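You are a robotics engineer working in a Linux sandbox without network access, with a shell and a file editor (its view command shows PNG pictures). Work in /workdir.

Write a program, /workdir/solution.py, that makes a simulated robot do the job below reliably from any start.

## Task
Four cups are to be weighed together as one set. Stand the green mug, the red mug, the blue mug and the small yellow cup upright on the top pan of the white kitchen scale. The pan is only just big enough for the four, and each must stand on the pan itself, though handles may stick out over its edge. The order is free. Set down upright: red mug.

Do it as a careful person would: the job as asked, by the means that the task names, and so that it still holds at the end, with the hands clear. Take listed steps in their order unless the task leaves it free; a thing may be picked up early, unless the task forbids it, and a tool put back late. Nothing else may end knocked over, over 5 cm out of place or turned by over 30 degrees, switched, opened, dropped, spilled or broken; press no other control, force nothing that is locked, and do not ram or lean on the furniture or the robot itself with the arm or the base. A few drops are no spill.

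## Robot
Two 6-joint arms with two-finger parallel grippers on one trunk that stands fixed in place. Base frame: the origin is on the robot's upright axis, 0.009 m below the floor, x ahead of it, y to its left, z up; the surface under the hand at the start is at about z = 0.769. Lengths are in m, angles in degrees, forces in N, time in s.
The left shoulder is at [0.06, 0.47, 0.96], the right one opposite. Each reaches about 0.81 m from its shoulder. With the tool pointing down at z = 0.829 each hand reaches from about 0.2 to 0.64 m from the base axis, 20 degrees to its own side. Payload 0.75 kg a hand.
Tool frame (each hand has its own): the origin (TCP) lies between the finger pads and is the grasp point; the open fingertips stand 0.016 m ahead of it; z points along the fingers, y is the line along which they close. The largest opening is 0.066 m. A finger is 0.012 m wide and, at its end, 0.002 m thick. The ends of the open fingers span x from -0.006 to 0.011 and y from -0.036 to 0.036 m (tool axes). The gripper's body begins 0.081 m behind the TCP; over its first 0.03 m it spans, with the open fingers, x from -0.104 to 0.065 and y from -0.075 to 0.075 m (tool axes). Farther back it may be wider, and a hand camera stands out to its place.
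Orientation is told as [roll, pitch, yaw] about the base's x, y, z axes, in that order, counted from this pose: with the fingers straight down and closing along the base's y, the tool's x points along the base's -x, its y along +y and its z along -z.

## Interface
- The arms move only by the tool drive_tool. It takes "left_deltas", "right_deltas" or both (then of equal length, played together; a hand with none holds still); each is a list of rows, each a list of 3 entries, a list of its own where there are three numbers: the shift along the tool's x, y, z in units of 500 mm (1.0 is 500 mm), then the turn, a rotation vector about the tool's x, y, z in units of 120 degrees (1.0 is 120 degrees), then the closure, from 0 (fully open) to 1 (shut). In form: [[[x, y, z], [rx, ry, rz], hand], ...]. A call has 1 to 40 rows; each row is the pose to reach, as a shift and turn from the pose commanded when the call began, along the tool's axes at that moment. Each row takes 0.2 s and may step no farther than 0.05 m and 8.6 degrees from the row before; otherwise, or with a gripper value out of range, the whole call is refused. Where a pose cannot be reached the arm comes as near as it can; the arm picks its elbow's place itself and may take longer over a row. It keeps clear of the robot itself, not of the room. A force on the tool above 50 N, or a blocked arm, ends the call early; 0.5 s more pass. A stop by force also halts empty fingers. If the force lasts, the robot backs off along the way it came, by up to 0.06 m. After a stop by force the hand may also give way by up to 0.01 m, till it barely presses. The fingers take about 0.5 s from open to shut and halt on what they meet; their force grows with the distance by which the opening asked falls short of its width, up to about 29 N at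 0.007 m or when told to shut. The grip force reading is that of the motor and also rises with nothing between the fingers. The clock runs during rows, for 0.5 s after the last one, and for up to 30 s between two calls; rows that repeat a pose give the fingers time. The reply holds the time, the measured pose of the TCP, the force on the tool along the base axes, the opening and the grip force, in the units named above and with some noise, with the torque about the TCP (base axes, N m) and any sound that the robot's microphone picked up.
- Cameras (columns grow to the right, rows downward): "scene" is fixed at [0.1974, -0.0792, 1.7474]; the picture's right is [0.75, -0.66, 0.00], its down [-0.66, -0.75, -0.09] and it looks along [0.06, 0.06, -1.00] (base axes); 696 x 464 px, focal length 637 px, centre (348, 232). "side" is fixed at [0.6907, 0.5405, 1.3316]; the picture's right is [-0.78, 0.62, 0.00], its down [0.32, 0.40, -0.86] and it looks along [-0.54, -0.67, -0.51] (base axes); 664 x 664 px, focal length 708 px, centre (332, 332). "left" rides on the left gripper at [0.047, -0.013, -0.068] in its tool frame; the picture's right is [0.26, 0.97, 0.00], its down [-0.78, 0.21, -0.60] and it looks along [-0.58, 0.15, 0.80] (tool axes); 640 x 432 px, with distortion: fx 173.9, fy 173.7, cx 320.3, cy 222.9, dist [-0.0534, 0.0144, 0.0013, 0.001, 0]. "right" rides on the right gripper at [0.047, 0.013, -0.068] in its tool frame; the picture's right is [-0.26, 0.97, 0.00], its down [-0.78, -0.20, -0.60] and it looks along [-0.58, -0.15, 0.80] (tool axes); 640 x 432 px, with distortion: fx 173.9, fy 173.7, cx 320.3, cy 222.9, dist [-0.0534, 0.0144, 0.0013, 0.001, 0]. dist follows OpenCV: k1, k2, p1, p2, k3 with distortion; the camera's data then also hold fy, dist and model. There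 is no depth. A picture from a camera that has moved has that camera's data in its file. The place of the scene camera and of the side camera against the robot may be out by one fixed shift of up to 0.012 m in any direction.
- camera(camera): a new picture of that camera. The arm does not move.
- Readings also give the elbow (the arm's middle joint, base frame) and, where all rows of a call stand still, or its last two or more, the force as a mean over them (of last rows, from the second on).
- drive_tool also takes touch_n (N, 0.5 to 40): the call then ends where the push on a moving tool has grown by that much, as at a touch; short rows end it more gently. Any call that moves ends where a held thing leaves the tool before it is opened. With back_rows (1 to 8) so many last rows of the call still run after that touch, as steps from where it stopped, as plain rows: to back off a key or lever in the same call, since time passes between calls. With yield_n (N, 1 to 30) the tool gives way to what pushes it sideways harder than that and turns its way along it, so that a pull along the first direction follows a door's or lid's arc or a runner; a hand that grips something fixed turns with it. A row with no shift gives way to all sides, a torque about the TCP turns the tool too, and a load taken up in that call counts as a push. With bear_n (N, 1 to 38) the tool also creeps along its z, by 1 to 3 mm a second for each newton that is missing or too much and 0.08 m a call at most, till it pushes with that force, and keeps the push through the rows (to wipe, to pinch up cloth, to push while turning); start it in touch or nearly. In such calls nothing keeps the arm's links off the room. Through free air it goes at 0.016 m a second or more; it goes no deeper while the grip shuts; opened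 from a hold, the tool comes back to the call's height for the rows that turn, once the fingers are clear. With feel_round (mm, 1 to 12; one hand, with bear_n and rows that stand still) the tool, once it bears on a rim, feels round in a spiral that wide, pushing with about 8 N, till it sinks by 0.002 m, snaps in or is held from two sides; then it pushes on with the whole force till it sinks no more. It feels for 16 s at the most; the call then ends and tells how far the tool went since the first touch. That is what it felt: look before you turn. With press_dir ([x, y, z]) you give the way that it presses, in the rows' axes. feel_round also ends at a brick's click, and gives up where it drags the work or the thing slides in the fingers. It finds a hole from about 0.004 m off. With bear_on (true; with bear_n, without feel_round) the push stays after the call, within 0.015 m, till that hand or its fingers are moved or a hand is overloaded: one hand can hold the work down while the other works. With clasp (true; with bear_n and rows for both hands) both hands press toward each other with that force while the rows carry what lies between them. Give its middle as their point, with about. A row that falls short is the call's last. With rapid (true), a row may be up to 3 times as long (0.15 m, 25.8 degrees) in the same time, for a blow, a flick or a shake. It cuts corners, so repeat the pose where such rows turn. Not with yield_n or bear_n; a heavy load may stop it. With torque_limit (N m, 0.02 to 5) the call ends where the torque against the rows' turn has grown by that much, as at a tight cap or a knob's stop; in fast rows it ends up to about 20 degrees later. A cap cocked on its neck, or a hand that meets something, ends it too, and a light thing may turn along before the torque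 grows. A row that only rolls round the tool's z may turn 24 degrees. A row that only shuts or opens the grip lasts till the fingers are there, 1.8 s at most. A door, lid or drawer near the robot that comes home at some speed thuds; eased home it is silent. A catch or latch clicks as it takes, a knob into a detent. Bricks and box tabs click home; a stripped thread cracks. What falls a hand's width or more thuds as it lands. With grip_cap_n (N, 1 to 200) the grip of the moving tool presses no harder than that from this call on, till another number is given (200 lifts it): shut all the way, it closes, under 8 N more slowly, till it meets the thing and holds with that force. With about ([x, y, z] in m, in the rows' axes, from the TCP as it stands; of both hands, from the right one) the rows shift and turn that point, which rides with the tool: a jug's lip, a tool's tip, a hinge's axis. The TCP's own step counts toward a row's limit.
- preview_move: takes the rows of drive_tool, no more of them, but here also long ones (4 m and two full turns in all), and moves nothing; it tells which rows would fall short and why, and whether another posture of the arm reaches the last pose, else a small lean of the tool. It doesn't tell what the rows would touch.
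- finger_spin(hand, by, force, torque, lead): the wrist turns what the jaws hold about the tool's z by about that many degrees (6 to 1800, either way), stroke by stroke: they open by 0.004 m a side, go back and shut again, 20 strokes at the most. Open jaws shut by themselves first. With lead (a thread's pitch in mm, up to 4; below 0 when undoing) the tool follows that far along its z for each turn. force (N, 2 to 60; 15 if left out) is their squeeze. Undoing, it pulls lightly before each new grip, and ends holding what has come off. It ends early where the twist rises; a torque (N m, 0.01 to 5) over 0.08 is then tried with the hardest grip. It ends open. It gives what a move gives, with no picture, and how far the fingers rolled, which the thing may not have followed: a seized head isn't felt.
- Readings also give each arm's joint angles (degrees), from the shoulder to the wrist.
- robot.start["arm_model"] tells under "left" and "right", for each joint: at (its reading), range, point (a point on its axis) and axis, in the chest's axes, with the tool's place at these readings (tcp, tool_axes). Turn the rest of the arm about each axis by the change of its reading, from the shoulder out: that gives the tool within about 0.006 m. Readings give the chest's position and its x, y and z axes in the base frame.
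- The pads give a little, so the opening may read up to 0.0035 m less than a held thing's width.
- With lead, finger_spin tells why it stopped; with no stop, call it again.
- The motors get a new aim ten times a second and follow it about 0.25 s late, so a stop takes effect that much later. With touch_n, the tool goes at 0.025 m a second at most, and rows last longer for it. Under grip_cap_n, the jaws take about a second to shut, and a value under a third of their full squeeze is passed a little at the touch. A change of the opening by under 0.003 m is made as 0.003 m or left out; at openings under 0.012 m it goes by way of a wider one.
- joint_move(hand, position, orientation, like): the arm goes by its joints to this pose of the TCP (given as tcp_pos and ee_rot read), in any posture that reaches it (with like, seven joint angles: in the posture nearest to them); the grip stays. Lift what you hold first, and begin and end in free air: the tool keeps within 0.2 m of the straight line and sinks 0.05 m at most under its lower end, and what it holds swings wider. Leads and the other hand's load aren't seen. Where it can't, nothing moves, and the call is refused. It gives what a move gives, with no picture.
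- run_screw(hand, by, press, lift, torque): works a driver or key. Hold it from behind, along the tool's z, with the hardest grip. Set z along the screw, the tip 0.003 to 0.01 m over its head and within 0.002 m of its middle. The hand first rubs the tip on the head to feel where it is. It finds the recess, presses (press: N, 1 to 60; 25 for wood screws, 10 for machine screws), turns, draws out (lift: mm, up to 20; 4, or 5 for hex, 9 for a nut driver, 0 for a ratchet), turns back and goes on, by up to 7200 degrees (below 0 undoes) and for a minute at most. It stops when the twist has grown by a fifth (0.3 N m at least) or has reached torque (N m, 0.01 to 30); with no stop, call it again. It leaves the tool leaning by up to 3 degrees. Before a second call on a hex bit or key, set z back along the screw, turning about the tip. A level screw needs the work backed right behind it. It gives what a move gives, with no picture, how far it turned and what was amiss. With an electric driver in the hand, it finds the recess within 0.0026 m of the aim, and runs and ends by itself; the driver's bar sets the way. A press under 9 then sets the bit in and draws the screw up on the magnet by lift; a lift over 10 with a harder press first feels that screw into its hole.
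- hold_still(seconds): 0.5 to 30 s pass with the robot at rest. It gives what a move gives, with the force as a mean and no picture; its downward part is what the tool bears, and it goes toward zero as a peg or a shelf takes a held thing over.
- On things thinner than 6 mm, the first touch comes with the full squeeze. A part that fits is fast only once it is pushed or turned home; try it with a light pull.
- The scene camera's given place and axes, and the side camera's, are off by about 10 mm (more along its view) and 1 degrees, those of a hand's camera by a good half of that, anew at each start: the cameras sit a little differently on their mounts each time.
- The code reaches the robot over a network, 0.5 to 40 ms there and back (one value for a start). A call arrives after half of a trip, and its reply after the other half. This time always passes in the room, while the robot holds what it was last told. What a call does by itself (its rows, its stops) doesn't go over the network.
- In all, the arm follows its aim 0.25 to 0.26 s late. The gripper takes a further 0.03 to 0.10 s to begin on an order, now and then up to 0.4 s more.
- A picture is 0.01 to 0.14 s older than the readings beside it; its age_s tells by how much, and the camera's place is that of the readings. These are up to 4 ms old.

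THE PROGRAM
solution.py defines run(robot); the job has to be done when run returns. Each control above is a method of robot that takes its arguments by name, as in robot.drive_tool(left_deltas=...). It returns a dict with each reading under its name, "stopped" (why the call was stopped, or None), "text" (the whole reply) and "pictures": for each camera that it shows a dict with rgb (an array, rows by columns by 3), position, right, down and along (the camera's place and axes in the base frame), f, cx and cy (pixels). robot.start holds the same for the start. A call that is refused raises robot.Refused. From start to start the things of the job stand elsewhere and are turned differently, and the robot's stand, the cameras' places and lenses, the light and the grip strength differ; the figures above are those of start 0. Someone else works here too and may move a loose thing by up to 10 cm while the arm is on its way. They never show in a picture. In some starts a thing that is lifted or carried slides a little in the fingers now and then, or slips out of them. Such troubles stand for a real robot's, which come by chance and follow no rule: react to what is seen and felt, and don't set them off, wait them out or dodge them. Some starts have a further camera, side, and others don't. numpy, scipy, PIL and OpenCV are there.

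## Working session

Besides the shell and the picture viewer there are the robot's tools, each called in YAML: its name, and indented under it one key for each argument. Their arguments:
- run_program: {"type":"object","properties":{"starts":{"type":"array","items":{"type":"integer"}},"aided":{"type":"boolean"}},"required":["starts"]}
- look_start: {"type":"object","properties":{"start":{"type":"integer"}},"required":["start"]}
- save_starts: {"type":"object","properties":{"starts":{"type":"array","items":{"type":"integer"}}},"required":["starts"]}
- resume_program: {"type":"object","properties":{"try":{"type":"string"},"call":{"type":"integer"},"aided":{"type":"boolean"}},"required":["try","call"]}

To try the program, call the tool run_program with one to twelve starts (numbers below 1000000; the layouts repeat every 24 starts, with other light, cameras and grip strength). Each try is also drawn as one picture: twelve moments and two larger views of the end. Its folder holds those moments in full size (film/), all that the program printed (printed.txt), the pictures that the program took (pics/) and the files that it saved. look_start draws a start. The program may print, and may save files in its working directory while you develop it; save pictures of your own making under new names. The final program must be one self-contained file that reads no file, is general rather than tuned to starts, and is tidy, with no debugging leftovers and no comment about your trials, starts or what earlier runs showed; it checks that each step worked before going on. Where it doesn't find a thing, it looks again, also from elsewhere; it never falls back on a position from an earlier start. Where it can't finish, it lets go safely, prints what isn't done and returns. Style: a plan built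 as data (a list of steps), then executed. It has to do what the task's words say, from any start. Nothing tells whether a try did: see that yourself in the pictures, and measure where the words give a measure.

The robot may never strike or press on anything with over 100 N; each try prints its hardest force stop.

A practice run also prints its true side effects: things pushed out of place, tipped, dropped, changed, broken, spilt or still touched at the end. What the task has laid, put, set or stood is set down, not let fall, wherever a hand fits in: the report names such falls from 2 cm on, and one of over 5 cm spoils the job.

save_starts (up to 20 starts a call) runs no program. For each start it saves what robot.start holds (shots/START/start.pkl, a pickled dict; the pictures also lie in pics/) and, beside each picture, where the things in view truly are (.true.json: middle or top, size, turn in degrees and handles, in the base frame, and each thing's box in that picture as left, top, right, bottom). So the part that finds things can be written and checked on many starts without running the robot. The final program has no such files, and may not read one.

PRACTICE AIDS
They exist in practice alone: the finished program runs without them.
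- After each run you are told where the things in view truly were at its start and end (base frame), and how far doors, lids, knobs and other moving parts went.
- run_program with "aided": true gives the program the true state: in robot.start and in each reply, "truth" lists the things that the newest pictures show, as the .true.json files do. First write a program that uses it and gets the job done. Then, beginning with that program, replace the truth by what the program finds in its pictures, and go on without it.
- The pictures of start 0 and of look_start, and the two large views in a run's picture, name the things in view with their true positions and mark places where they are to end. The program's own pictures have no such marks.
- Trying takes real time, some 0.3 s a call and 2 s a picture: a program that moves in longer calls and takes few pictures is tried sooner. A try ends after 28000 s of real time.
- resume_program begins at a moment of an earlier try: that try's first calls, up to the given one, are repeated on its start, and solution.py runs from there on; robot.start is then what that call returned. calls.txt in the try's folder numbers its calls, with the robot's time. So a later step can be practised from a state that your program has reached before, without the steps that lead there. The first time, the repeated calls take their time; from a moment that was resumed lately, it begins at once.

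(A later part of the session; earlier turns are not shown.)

```bash
cd /workdir; cat src/40_view* src/50_world*
```

```text
# ----------------------------------------------------------------------------------------------
# Pictures
# ----------------------------------------------------------------------------------------------

# The drop of a colour map across an edge that leaves no doubt.
CLEAR_DROP = {"red": 0.3, "green": 0.15, "blue": 0.2, "yellow": 0.18, "mat": 0.25, "white": 0.45, "dark": 0.5}


def colour_maps(rgb):
    """How much each colour shows. They rest on ratios of the channels, so light and shade matter little."""
    r, g, b = np.moveaxis(np.log(cv2.GaussianBlur(rgb, (0, 0), 0.7) + 14), -1, 0)
    high, low = np.maximum(np.maximum(r, g), b), np.minimum(np.minimum(r, g), b)
    hues = {"red": r - g - 0.7 * np.maximum(g - b, 0) - 0.08,
            "green": np.minimum(g - r + 0.1, g - b - 0.06),
            "blue": b - np.maximum(r, g) + 0.04,
            "yellow": g - b - np.maximum(0.5 * (r - g), 1.5 * (g - r)),
            "mat": g - r - 1.3 * np.abs(g - b - 0.05)}
    return {"white": 2 * low - high, "dark": -high, **{name: np.maximum(hue, 0) for name, hue in hues.items()}}


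def camera_pose(picture):
    u, _, v = np.linalg.svd(np.array([picture["right"], picture["down"], picture["along"]]).T)
    return frame(u @ v, picture["position"])


class View:
    """A picture with its lens, its camera's place as told, and maps of how much each colour shows."""

    def __init__(self, camera, picture, opening=FULL_OPENING):
        self.camera, self.opening = camera, opening
        self.told_pose = camera_pose(picture)
        self.focal = np.array([picture["f"], picture.get("fy", picture["f"])])
        self.centre = np.array([picture["cx"], picture["cy"]]) - 0.5
        self.lens = picture.get("dist", np.zeros(5))
        self.rgb = np.asarray(picture["rgb"], np.float32)
        self.size = np.array(self.rgb.shape[1::-1])
        self.maps = colour_maps(self.rgb)

    def pixels(self, points):
        """Where points, given in the camera's frame, fall in the picture."""
        depth = np.maximum(points[..., 2], 1e-3)
        x, y = np.clip(points[..., 0] / depth, -4, 4), np.clip(points[..., 1] / depth, -4, 4)
        k1, k2, p1, p2, k3 = self.lens
        r2 = x * x + y * y
        bulge = 1 + r2 * (k1 + r2 * (k2 + r2 * k3))
        return np.stack([x * bulge + 2 * p1 * x * y + p2 * (r2 + 2 * x * x),
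                         y * bulge + 2 * p2 * x * y + p1 * (r2 + 2 * y * y)], -1) * self.focal + self.centre

    def holds(self, pixels, border=4):
        return ((pixels > border) & (pixels < self.size - 1 - border)).all(-1)

    @staticmethod
    def sample(image, pixels):
        """The image's values at a two-dimensional array of pixels."""
        return cv2.remap(image, pixels.astype(np.float32), None, cv2.INTER_LINEAR, borderMode=cv2.BORDER_REPLICATE)

    def profiles(self, image, pixels, normals, offsets, width):
        """The image across each edge point, averaged over a short stretch of the edge."""
        lines = pixels[:, None] + offsets[:, None] * normals[:, None]
        sideways = (normals[:, ::-1] * (1, -1) * np.reshape(width, (-1, 1)))[:, None]
        return sum(self.sample(image, lines + k * sideways) for k in (-1, -0.5, 0, 0.5, 1)) / 5

    def find_edges(self, kind, pixels, normals, reach, cell):
        """Along each normal, within its reach, the offset of the best edge of this kind and its quality (0 to 1)."""
        steps = int(2 * reach.max()) + 8
        offsets = np.arange(-steps, steps + 1) / 2
        if kind == "grid":
            colour = self.profiles(self.rgb, pixels, normals, offsets, 0.3 * cell).mean(2)
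            mat = self.profiles(self.maps["mat"], pixels, normals, offsets, 0.3 * cell)
            colour = np.log(cv2.GaussianBlur(colour, (5, 1), 1.0) + 15)
            sharp = colour - (np.roll(colour, 5, 1) + np.roll(colour, -5, 1)) / 2
            quality = np.clip(sharp / 0.1, 0, 1) * (np.minimum(np.roll(mat, 5, 1), np.roll(mat, -5, 1)) > 0.15)
        else:
            colour = self.profiles(self.rgb, pixels, normals, offsets, 1.5)
            level = self.profiles(self.maps[kind], pixels, normals, offsets, 1.5)
            sharp = np.linalg.norm(np.roll(colour, 2, 1) - np.roll(colour, -2, 1), axis=2)
            inside = np.max([np.roll(level, k, 1) for k in (2, 4, 6)], 0)
            outside = np.minimum(np.roll(level, -4, 1), np.roll(level, -2, 1))
            quality = np.clip((inside - outside) / CLEAR_DROP[kind], 0, 1) * sharp / (sharp + 12)
        before, after = np.roll(sharp, 1, 1), np.roll(sharp, -1, 1)
        quality = quality * ((sharp >= before) & (sharp > after) & (np.abs(offsets) <= reach[:, None]))
        at = np.arange(len(pixels)), np.argmax(quality * (1 - 0.3 * (offsets / reach[:, None]) ** 2), 1)
        bend = np.minimum(before[at] - 2 * sharp[at] + after[at], -1e-6)
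        return offsets[at[1]] + np.clip((before[at] - after[at]) / bend, -1, 1) / 4, quality[at]

# ----------------------------------------------------------------------------------------------
# What is known: one Gaussian belief over the places of the things and the errors of the robot's
# joints and cameras. Each picture refines it by laying the things' outlines on its edges.
# ----------------------------------------------------------------------------------------------

SCENE_CAMERA_DOUBT = [0.012] * 3 + [1.0 * DEG] * 3
MOUNT_DOUBT = [0.004, 0.004, 0.010] + [0.6 * DEG] * 3
JOINT_DOUBT = np.array([1.5, 1.5, 1.5, 2.5, 2.5, 2.5]) * DEG
JOINT_PLAY = np.array([0.5, 0.3, 0.3, 0.8, 0.8, 1.0]) * DEG
NUDGE_DOUBT = [0.008, 0.008, 3 * DEG]
GRIP_DOUBT = np.array([0.002, 0.001, 0.002, 3 * DEG, 3 * DEG, 4 * DEG])     # how a cup settles in the fingers
SLIDE_DOUBT = np.array([0.006, 0.002, 0.008, 8 * DEG, 10 * DEG, 8 * DEG])
THINGS = ("scale", "mat", *CUPS)
EDGE_NOISE = 1.2        # pixels; generous, as neighbouring points err alike
# Rounds of a fit: the share of the prior doubt still searched, the least reach in pixels, whether the grid counts.
FIT_ROUNDS = ((1, 6, False), (0.6, 6, False), (0.3, 5, False), (0.1, 4, False), (0, 3, False), (0, 3, True), (0, 3, True))
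BLOCKS = {"table": 1, "mat": 3, "scale": 3, **{name: 3 for name in CUPS}, "held": 6, "scene": 6, "bloom": 1,
          **{hand + part: 6 for hand in HANDS for part in (" joints", " mount")}}
SPAN = {name: slice(end - size, end) for (name, size), end in zip(BLOCKS.items(), np.cumsum(list(BLOCKS.values())))}


@dataclass
class Hold:
    """A cup in a hand, and its pose in the tool's frame as the grasp was meant."""
    cup: str
    hand: str
    pose: np.ndarray


@dataclass
class Support:
    """How many points of a thing's outline a picture should show, and how many of them lie on an edge."""
    expected: int = 0
    matched: int = 0

    @property
    def confirms(self):
        return self.matched >= max(25, 0.45 * self.expected)

    @property
    def contradicts(self):
        return self.expected >= 15 and self.matched < 0.45 * self.expected


class World:
    def __init__(self, start):
        size = sum(BLOCKS.values())
        self.state, self.spread = np.zeros(size), np.eye(size) * 1e-12
        self.found = set()
        self.hold = None
        self.ground = {name: 0.0 for name in CUPS}      # height over the table of what each cup stands on
        self.told_mount, self.read_joints = {}, {}
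        self.reset("table", [TABLE_HEIGHT], 0.012)
        self.reset("scene", 0, SCENE_CAMERA_DOUBT)
        for hand in HANDS:
            self.reset(hand + " joints", 0, JOINT_DOUBT)
            self.reset(hand + " mount", 0, MOUNT_DOUBT)
            self.told_mount[hand] = inverse(read_pose(start, hand)) @ camera_pose(start["pictures"][hand])
            self.read_joints[hand] = joints_for(hand, read_pose(start, hand))

    def __getitem__(self, name):
        return self.state[SPAN[name]]

    def save(self):
        return self.state.copy(), self.spread.copy(), set(self.found), dict(self.ground)

    def restore(self, saved):
        self.state, self.spread, self.found, self.ground = (part.copy() for part in saved)

    def reset(self, name, value, doubt):
        self.state[SPAN[name]] = value
        self.spread[SPAN[name], :] = self.spread[:, SPAN[name]] = 0
        self.loosen(name, doubt)

    def loosen(self, name, doubt):
        self.spread[SPAN[name], SPAN[name]] += np.eye(BLOCKS[name]) * np.square(doubt)

    def let_time_pass(self):
        """Between two pictures anything may have shifted a hair."""
        for name in self.found:
            self.loosen(name, [0.0003, 0.0003, 0.1 * DEG] if name in CUPS else [0.0001, 0.0001, 0.02 * DEG])
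        self.loosen("scene", 0.01 * np.array(SCENE_CAMERA_DOUBT))
        for hand in HANDS:
            self.loosen(hand + " mount", 0.03 * np.array(MOUNT_DOUBT))
            self.loosen(hand + " joints", 0.1 * JOINT_PLAY)
        if self.hold:
            self.loosen("held", 0.4 * GRIP_DOUBT)

    def holds(self, name):
        return self.hold is not None and self.hold.cup == name

    def take_hold(self, cup, hand):
        self.hold = Hold(cup, hand, inverse(self.tool(hand)) @ self.pose(cup))
        self.reset("held", 0, GRIP_DOUBT)

    def let_go(self, doubt):
        cup, pose = self.hold.cup, self.pose(self.hold.cup)
        self.hold, self.ground[cup] = None, self.ground_at(pose[:2, 3])
        self.reset(cup, [*pose[:2, 3], yaw_of(pose)], [doubt, doubt, 3 * DEG])

    def arm_moved(self, hand, joints):
        """Takes a new reading; play and sag make the joints' errors drift with the way gone."""
        way = np.abs(joints - self.read_joints[hand])
        self.loosen(hand + " joints", np.hypot(np.minimum(way, JOINT_PLAY), 0.01 * way))
        self.read_joints[hand] = joints

    # Poses, by the belief or by a trial state

    def tool(self, hand, state=None):
        state = self.state if state is None else state
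        return tool_pose(hand, self.read_joints[hand] + state[SPAN[hand + " joints"]])

    def pose(self, name, state=None):
        """Pose of a thing or a hand. The mat's and the scale's frames lie on the table, a cup's in its base."""
        state = self.state if state is None else state
        if name in HANDS:
            return self.tool(name, state)
        if self.holds(name):
            return self.tool(self.hold.hand, state) @ nudge(state[SPAN["held"]]) @ self.hold.pose
        x, y, yaw = state[SPAN[name]]
        return flat_frame(x, y, state[SPAN["table"]][0] + self.ground.get(name, 0), yaw)

    def eye(self, view, state=None):
        """True pose of the view's camera."""
        state = self.state if state is None else state
        if view.camera in HANDS:
            return self.tool(view.camera, state) @ self.told_mount[view.camera] @ nudge(state[SPAN[view.camera + " mount"]])
        return view.told_pose @ nudge(state[SPAN["scene"]])

    def ground_at(self, xy):
        for name, half, top in (("scale", PLATE_HALF, PLATE_TOP), ("mat", MAT_HALF + 0.02, MAT_TOP)):
            if name in self.found and (np.abs(apply(inverse(self.pose(name)), [*xy, 0])[:2]) < half).all():
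                return top
        return 0.0

    # Laying outlines on a picture

    def hidden(self, view, points, owner=None, margin=0.003):
        """Which points (base frame) the cups, the scale or the fingers hide from the view's camera."""
        eye, hidden = self.eye(view)[:3, 3], np.zeros(len(points), bool)
        for name in self.found - {"mat"} | {view.camera} & set(HANDS):
            back = inverse(self.pose(name))
            own_eye, own_points = apply(back, eye), apply(back, points)
            if name in HANDS:
                hidden |= behind_fingers(view.opening, own_eye, own_points, margin)
            elif name == "scale":
                hidden |= behind_plate(own_eye, own_points, margin)
            else:
                if name != owner:
                    hidden |= behind_body(CUPS[name], own_eye, own_points, margin)
                if CUPS[name].is_mug:
                    hidden |= behind_handle(own_eye, own_points, margin, 1.6 if name == owner else 1.0)
        return hidden

    def outlines(self, view, names, with_grid):
        """The contours that the view should show, as pairs of a thing's name and a contour."""
        camera = self.eye(view)
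        for name in sorted(names):
            pose = self.pose(name)
            eye = apply(inverse(pose), camera[:3, 3])
            if name == "scale":
                contours = [slab_contour(PLATE_OUTLINE, PLATE_TOP, PLATE_THICKNESS, eye, "white")]
            elif name == "mat":
                contours = [slab_contour(MAT_OUTLINE, MAT_TOP, MAT_TOP, eye, "mat")] + [GRID] * with_grid
            else:
                contours = cup_contours(name, eye)
            for contour in contours:
                keep = np.flatnonzero(view.holds(view.pixels(apply(inverse(camera) @ pose, contour.points))))
                if contour is GRID:
                    keep = keep[np.argsort(np.linalg.norm(contour.points[keep] - eye, axis=1))[:1800:3]]
                keep = keep[~self.hidden(view, apply(pose, contour.points[keep]), name)]
                if len(keep):
                    yield name, Contour(contour.points[keep], contour.along[keep], contour.outward[keep], contour.kind)
        if view.camera in HANDS and view.opening > 0.05:
            for contour in finger_contours(view.opening):
                yield view.camera, contour

    def seen_poses(self, view, state):
        back = inverse(self.eye(view, state))
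        return {name: back @ self.pose(name, state) for name in self.found | {view.camera} & set(HANDS)}

    def match(self, view, names, spread, least_reach, with_grid):
        """Finds the edges near the outlines. Gives, per point, the offset in pixels, how that depends on
        the state, the edge's quality, the reach searched and the thing's name."""
        poses = self.seen_poses(view, self.state)
        trials = [self.seen_poses(view, self.state + 1e-6 * step) for step in np.eye(len(self.state))]
        slopes = {name: np.array([trial[name] - pose for trial in trials]) / 1e-6 for name, pose in poses.items()}
        rows = []
        for name, contour in self.outlines(view, names, with_grid):
            pose = poses[name]
            points = apply(pose, contour.points)
            pixels = view.pixels(points)
            lens = np.stack([view.pixels(points + 1e-6 * axis) - pixels for axis in np.eye(3)], -1) / 1e-6
            along, outward = (np.einsum("nij,nj->ni", lens, v @ pose[:3, :3].T) for v in (contour.along, contour.outward))
            normals = unit(along[:, ::-1] * (1, -1))
            across = (normals * outward).sum(1)
            normals *= np.where(across < 0, -1, 1)[:, None]
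            pull = np.einsum("ni,nij->nj", normals, lens)
            slope = np.einsum("ni,kij,nj->nk", pull, slopes[name][:, :3], np.c_[contour.points, np.ones(len(pull))],
                              optimize=True)
            slope[:, SPAN["bloom"]] = {"white": 1, "dark": -1}.get(contour.kind, 0)
            reach = np.clip(3 * np.sqrt(((slope @ spread) * slope).sum(1)), least_reach, 40)
            pixels = pixels + normals * (slope[:, SPAN["bloom"]] * self["bloom"])
            keep = view.holds(pixels)
            if contour.kind == "grid":
                reach = np.minimum(reach, 0.4 * GRID_PITCH * np.abs(across))
                keep &= GRID_PITCH * np.abs(across) > 6
            if keep.any():
                cell = GRID_PITCH * np.linalg.norm(along[keep], axis=1)
                offset, quality = view.find_edges(contour.kind, pixels[keep], normals[keep], reach[keep], cell)
                rows.append((offset, slope[keep], quality, reach[keep], np.full(keep.sum(), name)))
                self.debug.append((name, contour.kind, pixels[keep], normals[keep], offset, quality))  #DBG
        return [np.concatenate(part) for part in zip(*rows)]

    def refine(self, view, names, first_step=0):
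        """Updates the belief by the outlines of these things. Gives the support of each in the picture."""
        self.reset("bloom", 0, 0.4)
        prior, stiffness = self.state, np.linalg.inv(self.spread)
        self.state, spread = prior + first_step, 0 * self.spread
        for share, least_reach, with_grid in FIT_ROUNDS:
            self.debug = []  #DBG
            matches = self.match(view, names, share ** 2 * self.spread + spread, least_reach, with_grid)
            if not matches:
                self.state = prior
                return {}
            offset, slope, quality, reach, owners = matches
            step = np.zeros_like(prior)
            for tolerance in (0.7, 0.5, 0.35, 0.25, 0.2, 0.2):
                miss = offset - slope @ step
                weight = (quality > 0.25) * quality / (1 + (miss / (tolerance * reach + 0.2)) ** 2) ** 2
                weight /= EDGE_NOISE ** 2 + (0.1 * reach) ** 2
                information = stiffness + slope.T @ (weight[:, None] * slope)
                step = np.linalg.solve(information, slope.T @ (weight * offset) + stiffness @ (prior - self.state))
            self.state = self.state + step
            spread = np.linalg.inv(information)
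        self.spread = (spread + spread.T) / 2
        on_edge = (quality > 0.25) & (np.abs(offset - slope @ step) < 1.6)
        return {name: Support(int((owners == name).sum()), int(on_edge[owners == name].sum()))
                for name in set(owners.tolist())}
```

```bash
cd /workdir; cat src/60_find* src/70_arm*
```

```text
# ----------------------------------------------------------------------------------------------
# Finding things whose place is not known, or no longer
# ----------------------------------------------------------------------------------------------

SURE_FIND = {"mat": 0.25, "scale": 0.45, **{name: 0.5 for name in CUPS}}     # least score of a find
SEARCH_RADIUS = 0.6                                                          # around the point looked at


class Overhead:
    """A colour map of a view, redrawn as seen from straight above for things at one height."""

    def __init__(self, world, view, kind, height, cell):
        self.cell, self.clear_drop = cell, min(CLEAR_DROP[kind], 0.25)
        camera = world.eye(view)
        self.eye = camera[:3, 3] - height * UP
        radius = np.clip(0.1 + 1.5 * self.eye[2], 0.1, SEARCH_RADIUS)
        self.corner = camera[:2, 3] + self.eye[2] / max(-camera[2, 2], 0.7) * camera[:2, 2] - radius
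        steps = np.arange(0, 2 * radius, cell)
        self.places = self.corner + np.stack(np.meshgrid(steps, steps), -1)
        pixels = view.pixels(apply(inverse(camera), np.dstack([self.places, np.full(self.places.shape[:2], height)])))
        self.image = np.where(view.holds(pixels, 1), view.sample(view.maps[kind], pixels), np.float32(np.nan))

    def level(self, points):
        return View.sample(self.image, (points - self.corner) / self.cell) / self.clear_drop

    def drop(self, inside, outside):
        """How clearly (0 to 1) the map drops from these points to those."""
        return np.nan_to_num(np.clip(self.level(inside) - self.level(outside), 0, 1))


def peaks(scores, count):
    """Indices of the highest local maxima of an array."""
    tops = np.argwhere(scores >= cv2.dilate(scores, np.ones((9, 9), np.uint8)))
    return [tuple(top) for top in tops[np.argsort(-scores[tuple(tops.T)])[:count]]]


def shown(world, view, kind, points):
    """How clearly (0 to 1) a colour shows at a two-dimensional array of points in the base frame."""
    pixels = view.pixels(apply(inverse(world.eye(view)), points))
    return np.clip(view.sample(view.maps[kind], pixels) / CLEAR_DROP[kind], 0, 1) * view.holds(pixels, 1)


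def find_handle(world, view, name, base):
    """The azimuth of the handle of a mug that stands at this point, and how clearly (0 to 1) it shows."""
    eye = world.eye(view)[:3, 3] - base
    yaws = around(120)
    turns = np.array([rot_z(yaw) for yaw in yaws])
    bars = [np.einsum("kij,nj->kni", turns, HANDLE + [0, y, 0]) for y in (0, 0.011, -0.011)]
    free = ~behind_body(MUG, eye, (eye + 3 * (bars[0] - eye)).reshape(-1, 3), 0.003).reshape(len(yaws), -1)
    middle, left, right = (shown(world, view, name, base + bar) for bar in bars)
    scores = ((1.5 * middle - 0.4 * (left + right) - 0.5) * free).sum(1) / np.maximum(free.sum(1), 4)
    scores = (np.roll(scores, 1) + 2 * scores + np.roll(scores, -1)) / 4
    return yaws[np.argmax(scores)], max(scores.max(), 0)


def wall_colour(world, view, name, base):
    """How clearly (0 to 1) a colour shows on the side that a mug at this point turns to the camera."""
    eye = world.eye(view)[:3, 3] - base
    radial = spokes(np.arctan2(eye[1], eye[0]) + np.linspace(-1, 1, 11))
    wall = np.array([base + (MUG.radius_at(z) + 0.001) * radial + z * UP for z in (0.02, 0.05, 0.08)])
    return shown(world, view, name, wall).max(0).mean()


def find_rims(world, view, shape, kind, level):
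    """The likeliest places of a round vessel that stands at this height, as pairs of score and base point."""
    plan = Overhead(world, view, kind, level + shape.height, 0.0022)
    places = plan.places
    shrink = shape.height / (max(plan.eye[2], 0.02) + shape.height)
    to_foot, foot_radius = shrink * (plan.eye[:2] - places), (1 - shrink) * shape.base_radius
    scores = np.zeros(places.shape[:2], np.float32)
    for normal in spokes(around(20))[:, :2]:
        outline = places + (shape.top_radius - shape.wall / 2) * normal
        if kind != "white":
            foot_shows = (to_foot @ normal + foot_radius > shape.top_radius)[..., None]
            outline = np.where(foot_shows, places + to_foot + foot_radius * normal, outline)
        scores += np.max([plan.drop(outline - gap * normal, outline + 0.0028 * normal) for gap in (0.001, 0.003)], 0) / 20
    return [(scores[peak], np.append(places[peak], level)) for peak in peaks(scores, 30)]


def find_cup(world, view, name, ground):
    """The best place for a cup on ground of this height, as score and [x, y, yaw]."""
    shape, finds = CUPS[name], []
    for score, base in find_rims(world, view, shape, "white" if shape.is_mug else name, world["table"][0] + ground):
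        yaw = 0.0
        if shape.is_mug:
            inside = base + 0.025 * spokes(around(12))[None] + shape.height * UP
            score *= 1 - shown(world, view, "mat", inside).mean()
            handles = {mug: find_handle(world, view, mug, base) for mug in CUPS if CUPS[mug].is_mug}
            colours = {mug: wall_colour(world, view, mug, base) + handles[mug][1] for mug in handles}
            score *= min(1, colours[name] / 0.6) * (colours[name] == max(colours.values()))
            yaw = handles[name][0]
        finds.append((score, [*base[:2], yaw]))
    return max(finds)


def find_slab(world, view, name):
    """The best place for the scale or the mat, as score and [x, y, yaw]."""
    kind, top, half, corner, gap = (("white", PLATE_TOP, PLATE_HALF, PLATE_CORNER, 0.007) if name == "scale"
                                    else ("mat", MAT_TOP, MAT_HALF, MAT_CORNER, 0.014))
    plan = Overhead(world, view, kind, world["table"][0] + top, 0.003)
    places = plan.places[::3, ::3]
    points, normals = rounded_rectangle(half, corner, half[0] / 2.5)
    finds = []
    for yaw in np.arange(0, np.pi, 3 * DEG):
        turn, scores = rot_z(yaw)[:2], 0
        for point, normal in zip(points, normals):
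            inside, outside = (places + turn @ (point + side * gap * normal) for side in (-1, 1))
            scores = scores + plan.drop(inside, outside) / len(points)
            if name == "mat":
                scores = scores - (plan.level(outside) > 0.5) / len(points)
        peak = np.unravel_index(np.argmax(scores), scores.shape)
        finds.append((scores[peak], [*places[peak], yaw]))
    return max(finds)


def face_scale(world, view):
    """Turns the scale's frame so that the tare button lies where it belongs. False if the button doesn't show."""
    rings = np.array([radius * spokes(around(12)) for radius in (0.004, 0.007, 0.015)]) + PLATE_TOP * UP
    contrasts = []
    for side in (1, -1):
        points = rings + np.append(side * TARE_BUTTON, 0)
        level = view.sample(view.maps["dark"], view.pixels(apply(inverse(world.eye(view)) @ world.pose("scale"), points)))
        contrasts.append(level[:2].mean() - np.percentile(level[2], 75))
    if contrasts[1] > contrasts[0]:
        world["scale"][2] += np.pi
    return max(contrasts) > 0.15


def search(world, view, name):
    """Looks for a thing all over the view; a good find becomes the belief, with room to be refined."""
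    if name in CUPS:
        score, place = find_cup(world, view, name, 0.0)
        if world.ground_at(place[:2]) == PLATE_TOP:
            score, place = find_cup(world, view, name, PLATE_TOP)
    else:
        score, place = find_slab(world, view, name)
    if score < SURE_FIND[name]:
        return False
    if name in CUPS:
        world.ground[name] = world.ground_at(place[:2])
    elif name in world.found:
        place[2] = world[name][2] + wrap(2 * (place[2] - world[name][2])) / 2
    world.reset(name, place, [0.015, 0.015, 3 * DEG])
    world.found.add(name)
    return True


def best_fit(world, view):
    """Fits all known things to the view, from several first guesses if need be. Gives their support."""
    before, fits = world.save(), []
    guesses = np.random.default_rng(0).standard_normal((5, len(world.state))) @ np.linalg.cholesky(world.spread).T
    for guess in [0, *guesses]:
        world.restore(before)
        support = world.refine(view, world.found, guess)
        fits.append((sum(part.matched for part in support.values()), world.save(), support))
        if not any(part.contradicts for part in support.values()):
            break
    _, belief, support = max(fits, key=lambda fit: fit[0])
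    world.restore(belief)
    return support


def recover_sight(world, view, name):
    """Tries to find a thing again, first near its place and then anywhere. Leaves the belief if that fails."""
    before, held, known = world.save(), world.holds(name), name in world.found
    if known:
        world.loosen(*(("held", SLIDE_DOUBT) if held else (name, NUDGE_DOUBT)))
        if world.refine(view, {name}).get(name, Support()).confirms:
            return True
        world.restore(before)
    if not held and search(world, view, name) and world.refine(view, {name}).get(name, Support()).confirms:
        if name != "scale" or known or face_scale(world, view):
            return True
    world.restore(before)
    return False


def take_in(world, view):
    """Updates the belief by a picture. Gives the things that it confirms and those that are not where believed."""
    world.let_time_pass()
    before = world.save()
    support = best_fit(world, view)
    suspects = [name for name in THINGS if name not in world.found or support.get(name, Support()).contradicts]
    if world.found & set(suspects):
        world.restore(before)
        support = world.refine(view, world.found - set(suspects))
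    confirmed = {name for name in THINGS if support.get(name, Support()).confirms}
    confirmed |= {name for name in suspects if recover_sight(world, view, name)}
    if view.camera not in HANDS:
        for name in confirmed & set(CUPS):
            if CUPS[name].is_mug and not world.holds(name):
                yaw, clarity = find_handle(world, view, name, world.pose(name)[:3, 3])
                if clarity > 0.3:
                    world[name][2] = yaw
    return confirmed, set(suspects) - confirmed
# ----------------------------------------------------------------------------------------------
# Driving an arm. Its joints stick, so each is aimed past its goal by as much as it will trail.
# ----------------------------------------------------------------------------------------------

ROW_SHIFT, ROW_TURN, ROWS_PER_CALL = 0.045, 8 * DEG, 40
QUICK, CAREFUL, GENTLE = (0.035, 7 * DEG), (0.016, 5 * DEG), (0.004, 1.5 * DEG)     # shift and turn per row
LEAST_TRAVEL = 0.03 * DEG
LEAST_BEND = 8 * DEG


def trailing(hand, joints, loaded):
    """How far each joint comes to rest from its aim: after turning up (first row), and after turning down."""
    pose = tool_pose(hand, joints)
    reach = np.linalg.norm((pose[:3, 3] - HAND_LENGTH * pose[:3, 2] - SHOULDER[hand])[:2])
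    sag = 1.0 * reach * loaded
    return DEG * np.array([[-0.15, -0.6 + 1.8 * reach + sag, 0.05, -0.17, -0.2, -0.17],
                           [0.15, 5.3 * reach + sag, 0.77, 0.17, 0.2, 0.17]])


def rows_needed(a, b, pace):
    step = inverse(a) @ b
    return max(np.linalg.norm(step[:3, 3]) / pace[0], np.linalg.norm(vector_of(step[:3, :3])) / pace[1])


def eased(count):
    """Shares of a way that start and end slowly."""
    return 0.5 - 0.5 * np.cos(np.pi * np.arange(1, count + 1) / count)


class Arm:
    def __init__(self, robot, world, hand):
        self.robot, self.world, self.hand = robot, world, hand
        self.reply = robot.start
        self.aim, self.aim_known = self.joints, False
        self.closure = 0.0
        self.trims = {loaded: np.zeros((2, 6)) for loaded in (False, True)}     # learnt additions to the trailing

    @property
    def joints(self):
        return self.world.read_joints[self.hand]

    @property
    def pose(self):
        return self.world.tool(self.hand)

    @property
    def opening(self):
        return self.reply[self.hand + "_opening"]

    @property
    def loaded(self):
        hold = self.world.hold
        return hold is not None and hold.hand == self.hand and CUPS[hold.cup].is_mug

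    def trailing(self, joints):
        return trailing(self.hand, joints, self.loaded) + self.trims[self.loaded]

    def take_reply(self, reply):
        self.reply = reply
        self.world.arm_moved(self.hand, joints_for(self.hand, read_pose(reply, self.hand)))
        why = reply["stopped"] or next((key for key in reply if "out of reach" in key), None)
        if why:
            self.aim, self.aim_known = self.joints - self.trailing(self.joints).mean(0), False
            raise Trouble(f"the {self.hand} arm stopped: {why}")

    def send(self, aims):
        """Drives through these joint aims, with rows put in where a step would be too long."""
        rows, last = [], self.aim
        for aim in aims:
            parts = 1 + int(rows_needed(tool_pose(self.hand, last), tool_pose(self.hand, aim), (ROW_SHIFT, ROW_TURN)))
            rows += list(np.linspace(last, aim, parts + 1)[1:])
            last = aim
        for first in range(0, len(rows), ROWS_PER_CALL):
            batch, back = rows[first:first + ROWS_PER_CALL], inverse(tool_pose(self.hand, self.aim))
            steps = [back @ tool_pose(self.hand, aim) for aim in batch]
            deltas = [[(step[:3, 3] / 0.5).tolist(), (vector_of(step[:3, :3]) / (120 * DEG)).tolist(), self.closure]
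                      for step in steps]
            self.aim = batch[-1]
            self.take_reply(self.robot.drive_tool(**{self.hand + "_deltas": deltas}))

    def follow_joints(self, path, free=True):
        """Goes through these joint readings. In free air, what is missed at the end trims the next moves."""
        path = np.vstack([self.joints, path])
        moving = np.ptp(path, axis=0) > LEAST_TRAVEL
        falling = (np.diff(path, axis=0) < 0).astype(int)
        falling = np.vstack([falling[0], falling])
        aims = [np.where(moving, joints - self.trailing(joints)[way, range(6)], self.aim)
                for joints, way in zip(path, falling)]
        self.send(aims + aims[-1:])
        miss = self.joints - path[-1]
        if free:
            self.trims[self.loaded][falling[-1], range(6)] += moving * np.clip(0.8 * miss, -0.5 * DEG, 0.5 * DEG)
        if np.abs(miss).max() > 4 * DEG:
            self.aim, self.aim_known = self.joints - self.trailing(self.joints).mean(0), False
            raise Trouble(f"the {self.hand} arm did not get where it was sent")

    def readings_for(self, poses):
        """The joint readings at which the tool truly has these poses."""
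        return joints_for(self.hand, np.asarray(poses), LEAST_BEND) - self.world[self.hand + " joints"]

    def follow(self, poses, free=True):
        path = self.readings_for(poses)
        if np.abs(np.diff(np.vstack([self.joints, path]), axis=0)).max() > 60 * DEG:
            raise Trouble(f"the {self.hand} wrist cannot turn that far")
        self.follow_joints(path, free)

    def move(self, goal, pace, free=True):
        """Takes the tool straight to a true pose."""
        start = self.pose
        self.follow([blend(start, goal, share) for share in eased(2 + int(1.5 * rows_needed(start, goal, pace)))], free)

    def swing(self, joints):
        """Goes by the joints to other joint readings; both ends must be high over the table."""
        poses = [tool_pose(self.hand, q) for q in np.linspace(self.joints, joints, 9)]
        count = 2 + int(1.3 * sum(rows_needed(a, b, QUICK) for a, b in zip(poses, poses[1:])))
        self.follow_joints(self.joints + eased(count)[:, None] * (joints - self.joints))

    def regain_aim(self):
        """In free air, makes sure of the pose that the rows count from."""
        if not self.aim_known:
            pose = tool_pose(self.hand, self.aim)
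            rot = pose[:3, :3] @ FINGERS_DOWN
            angles = np.array([np.arctan2(rot[2, 1], rot[2, 2]), -np.arcsin(rot[2, 0]), np.arctan2(rot[1, 0], rot[0, 0])])
            self.take_reply(self.robot.joint_move(hand=self.hand, position=pose[:3, 3].tolist(),
                                                  orientation=(angles / DEG).tolist(),
                                                  like=list(self.reply[self.hand + "_joint angles"])))
            self.aim_known = True

    def set_opening(self, opening):
        self.closure = float(1 - opening / FULL_OPENING)
        self.send([self.aim] * 3)
```

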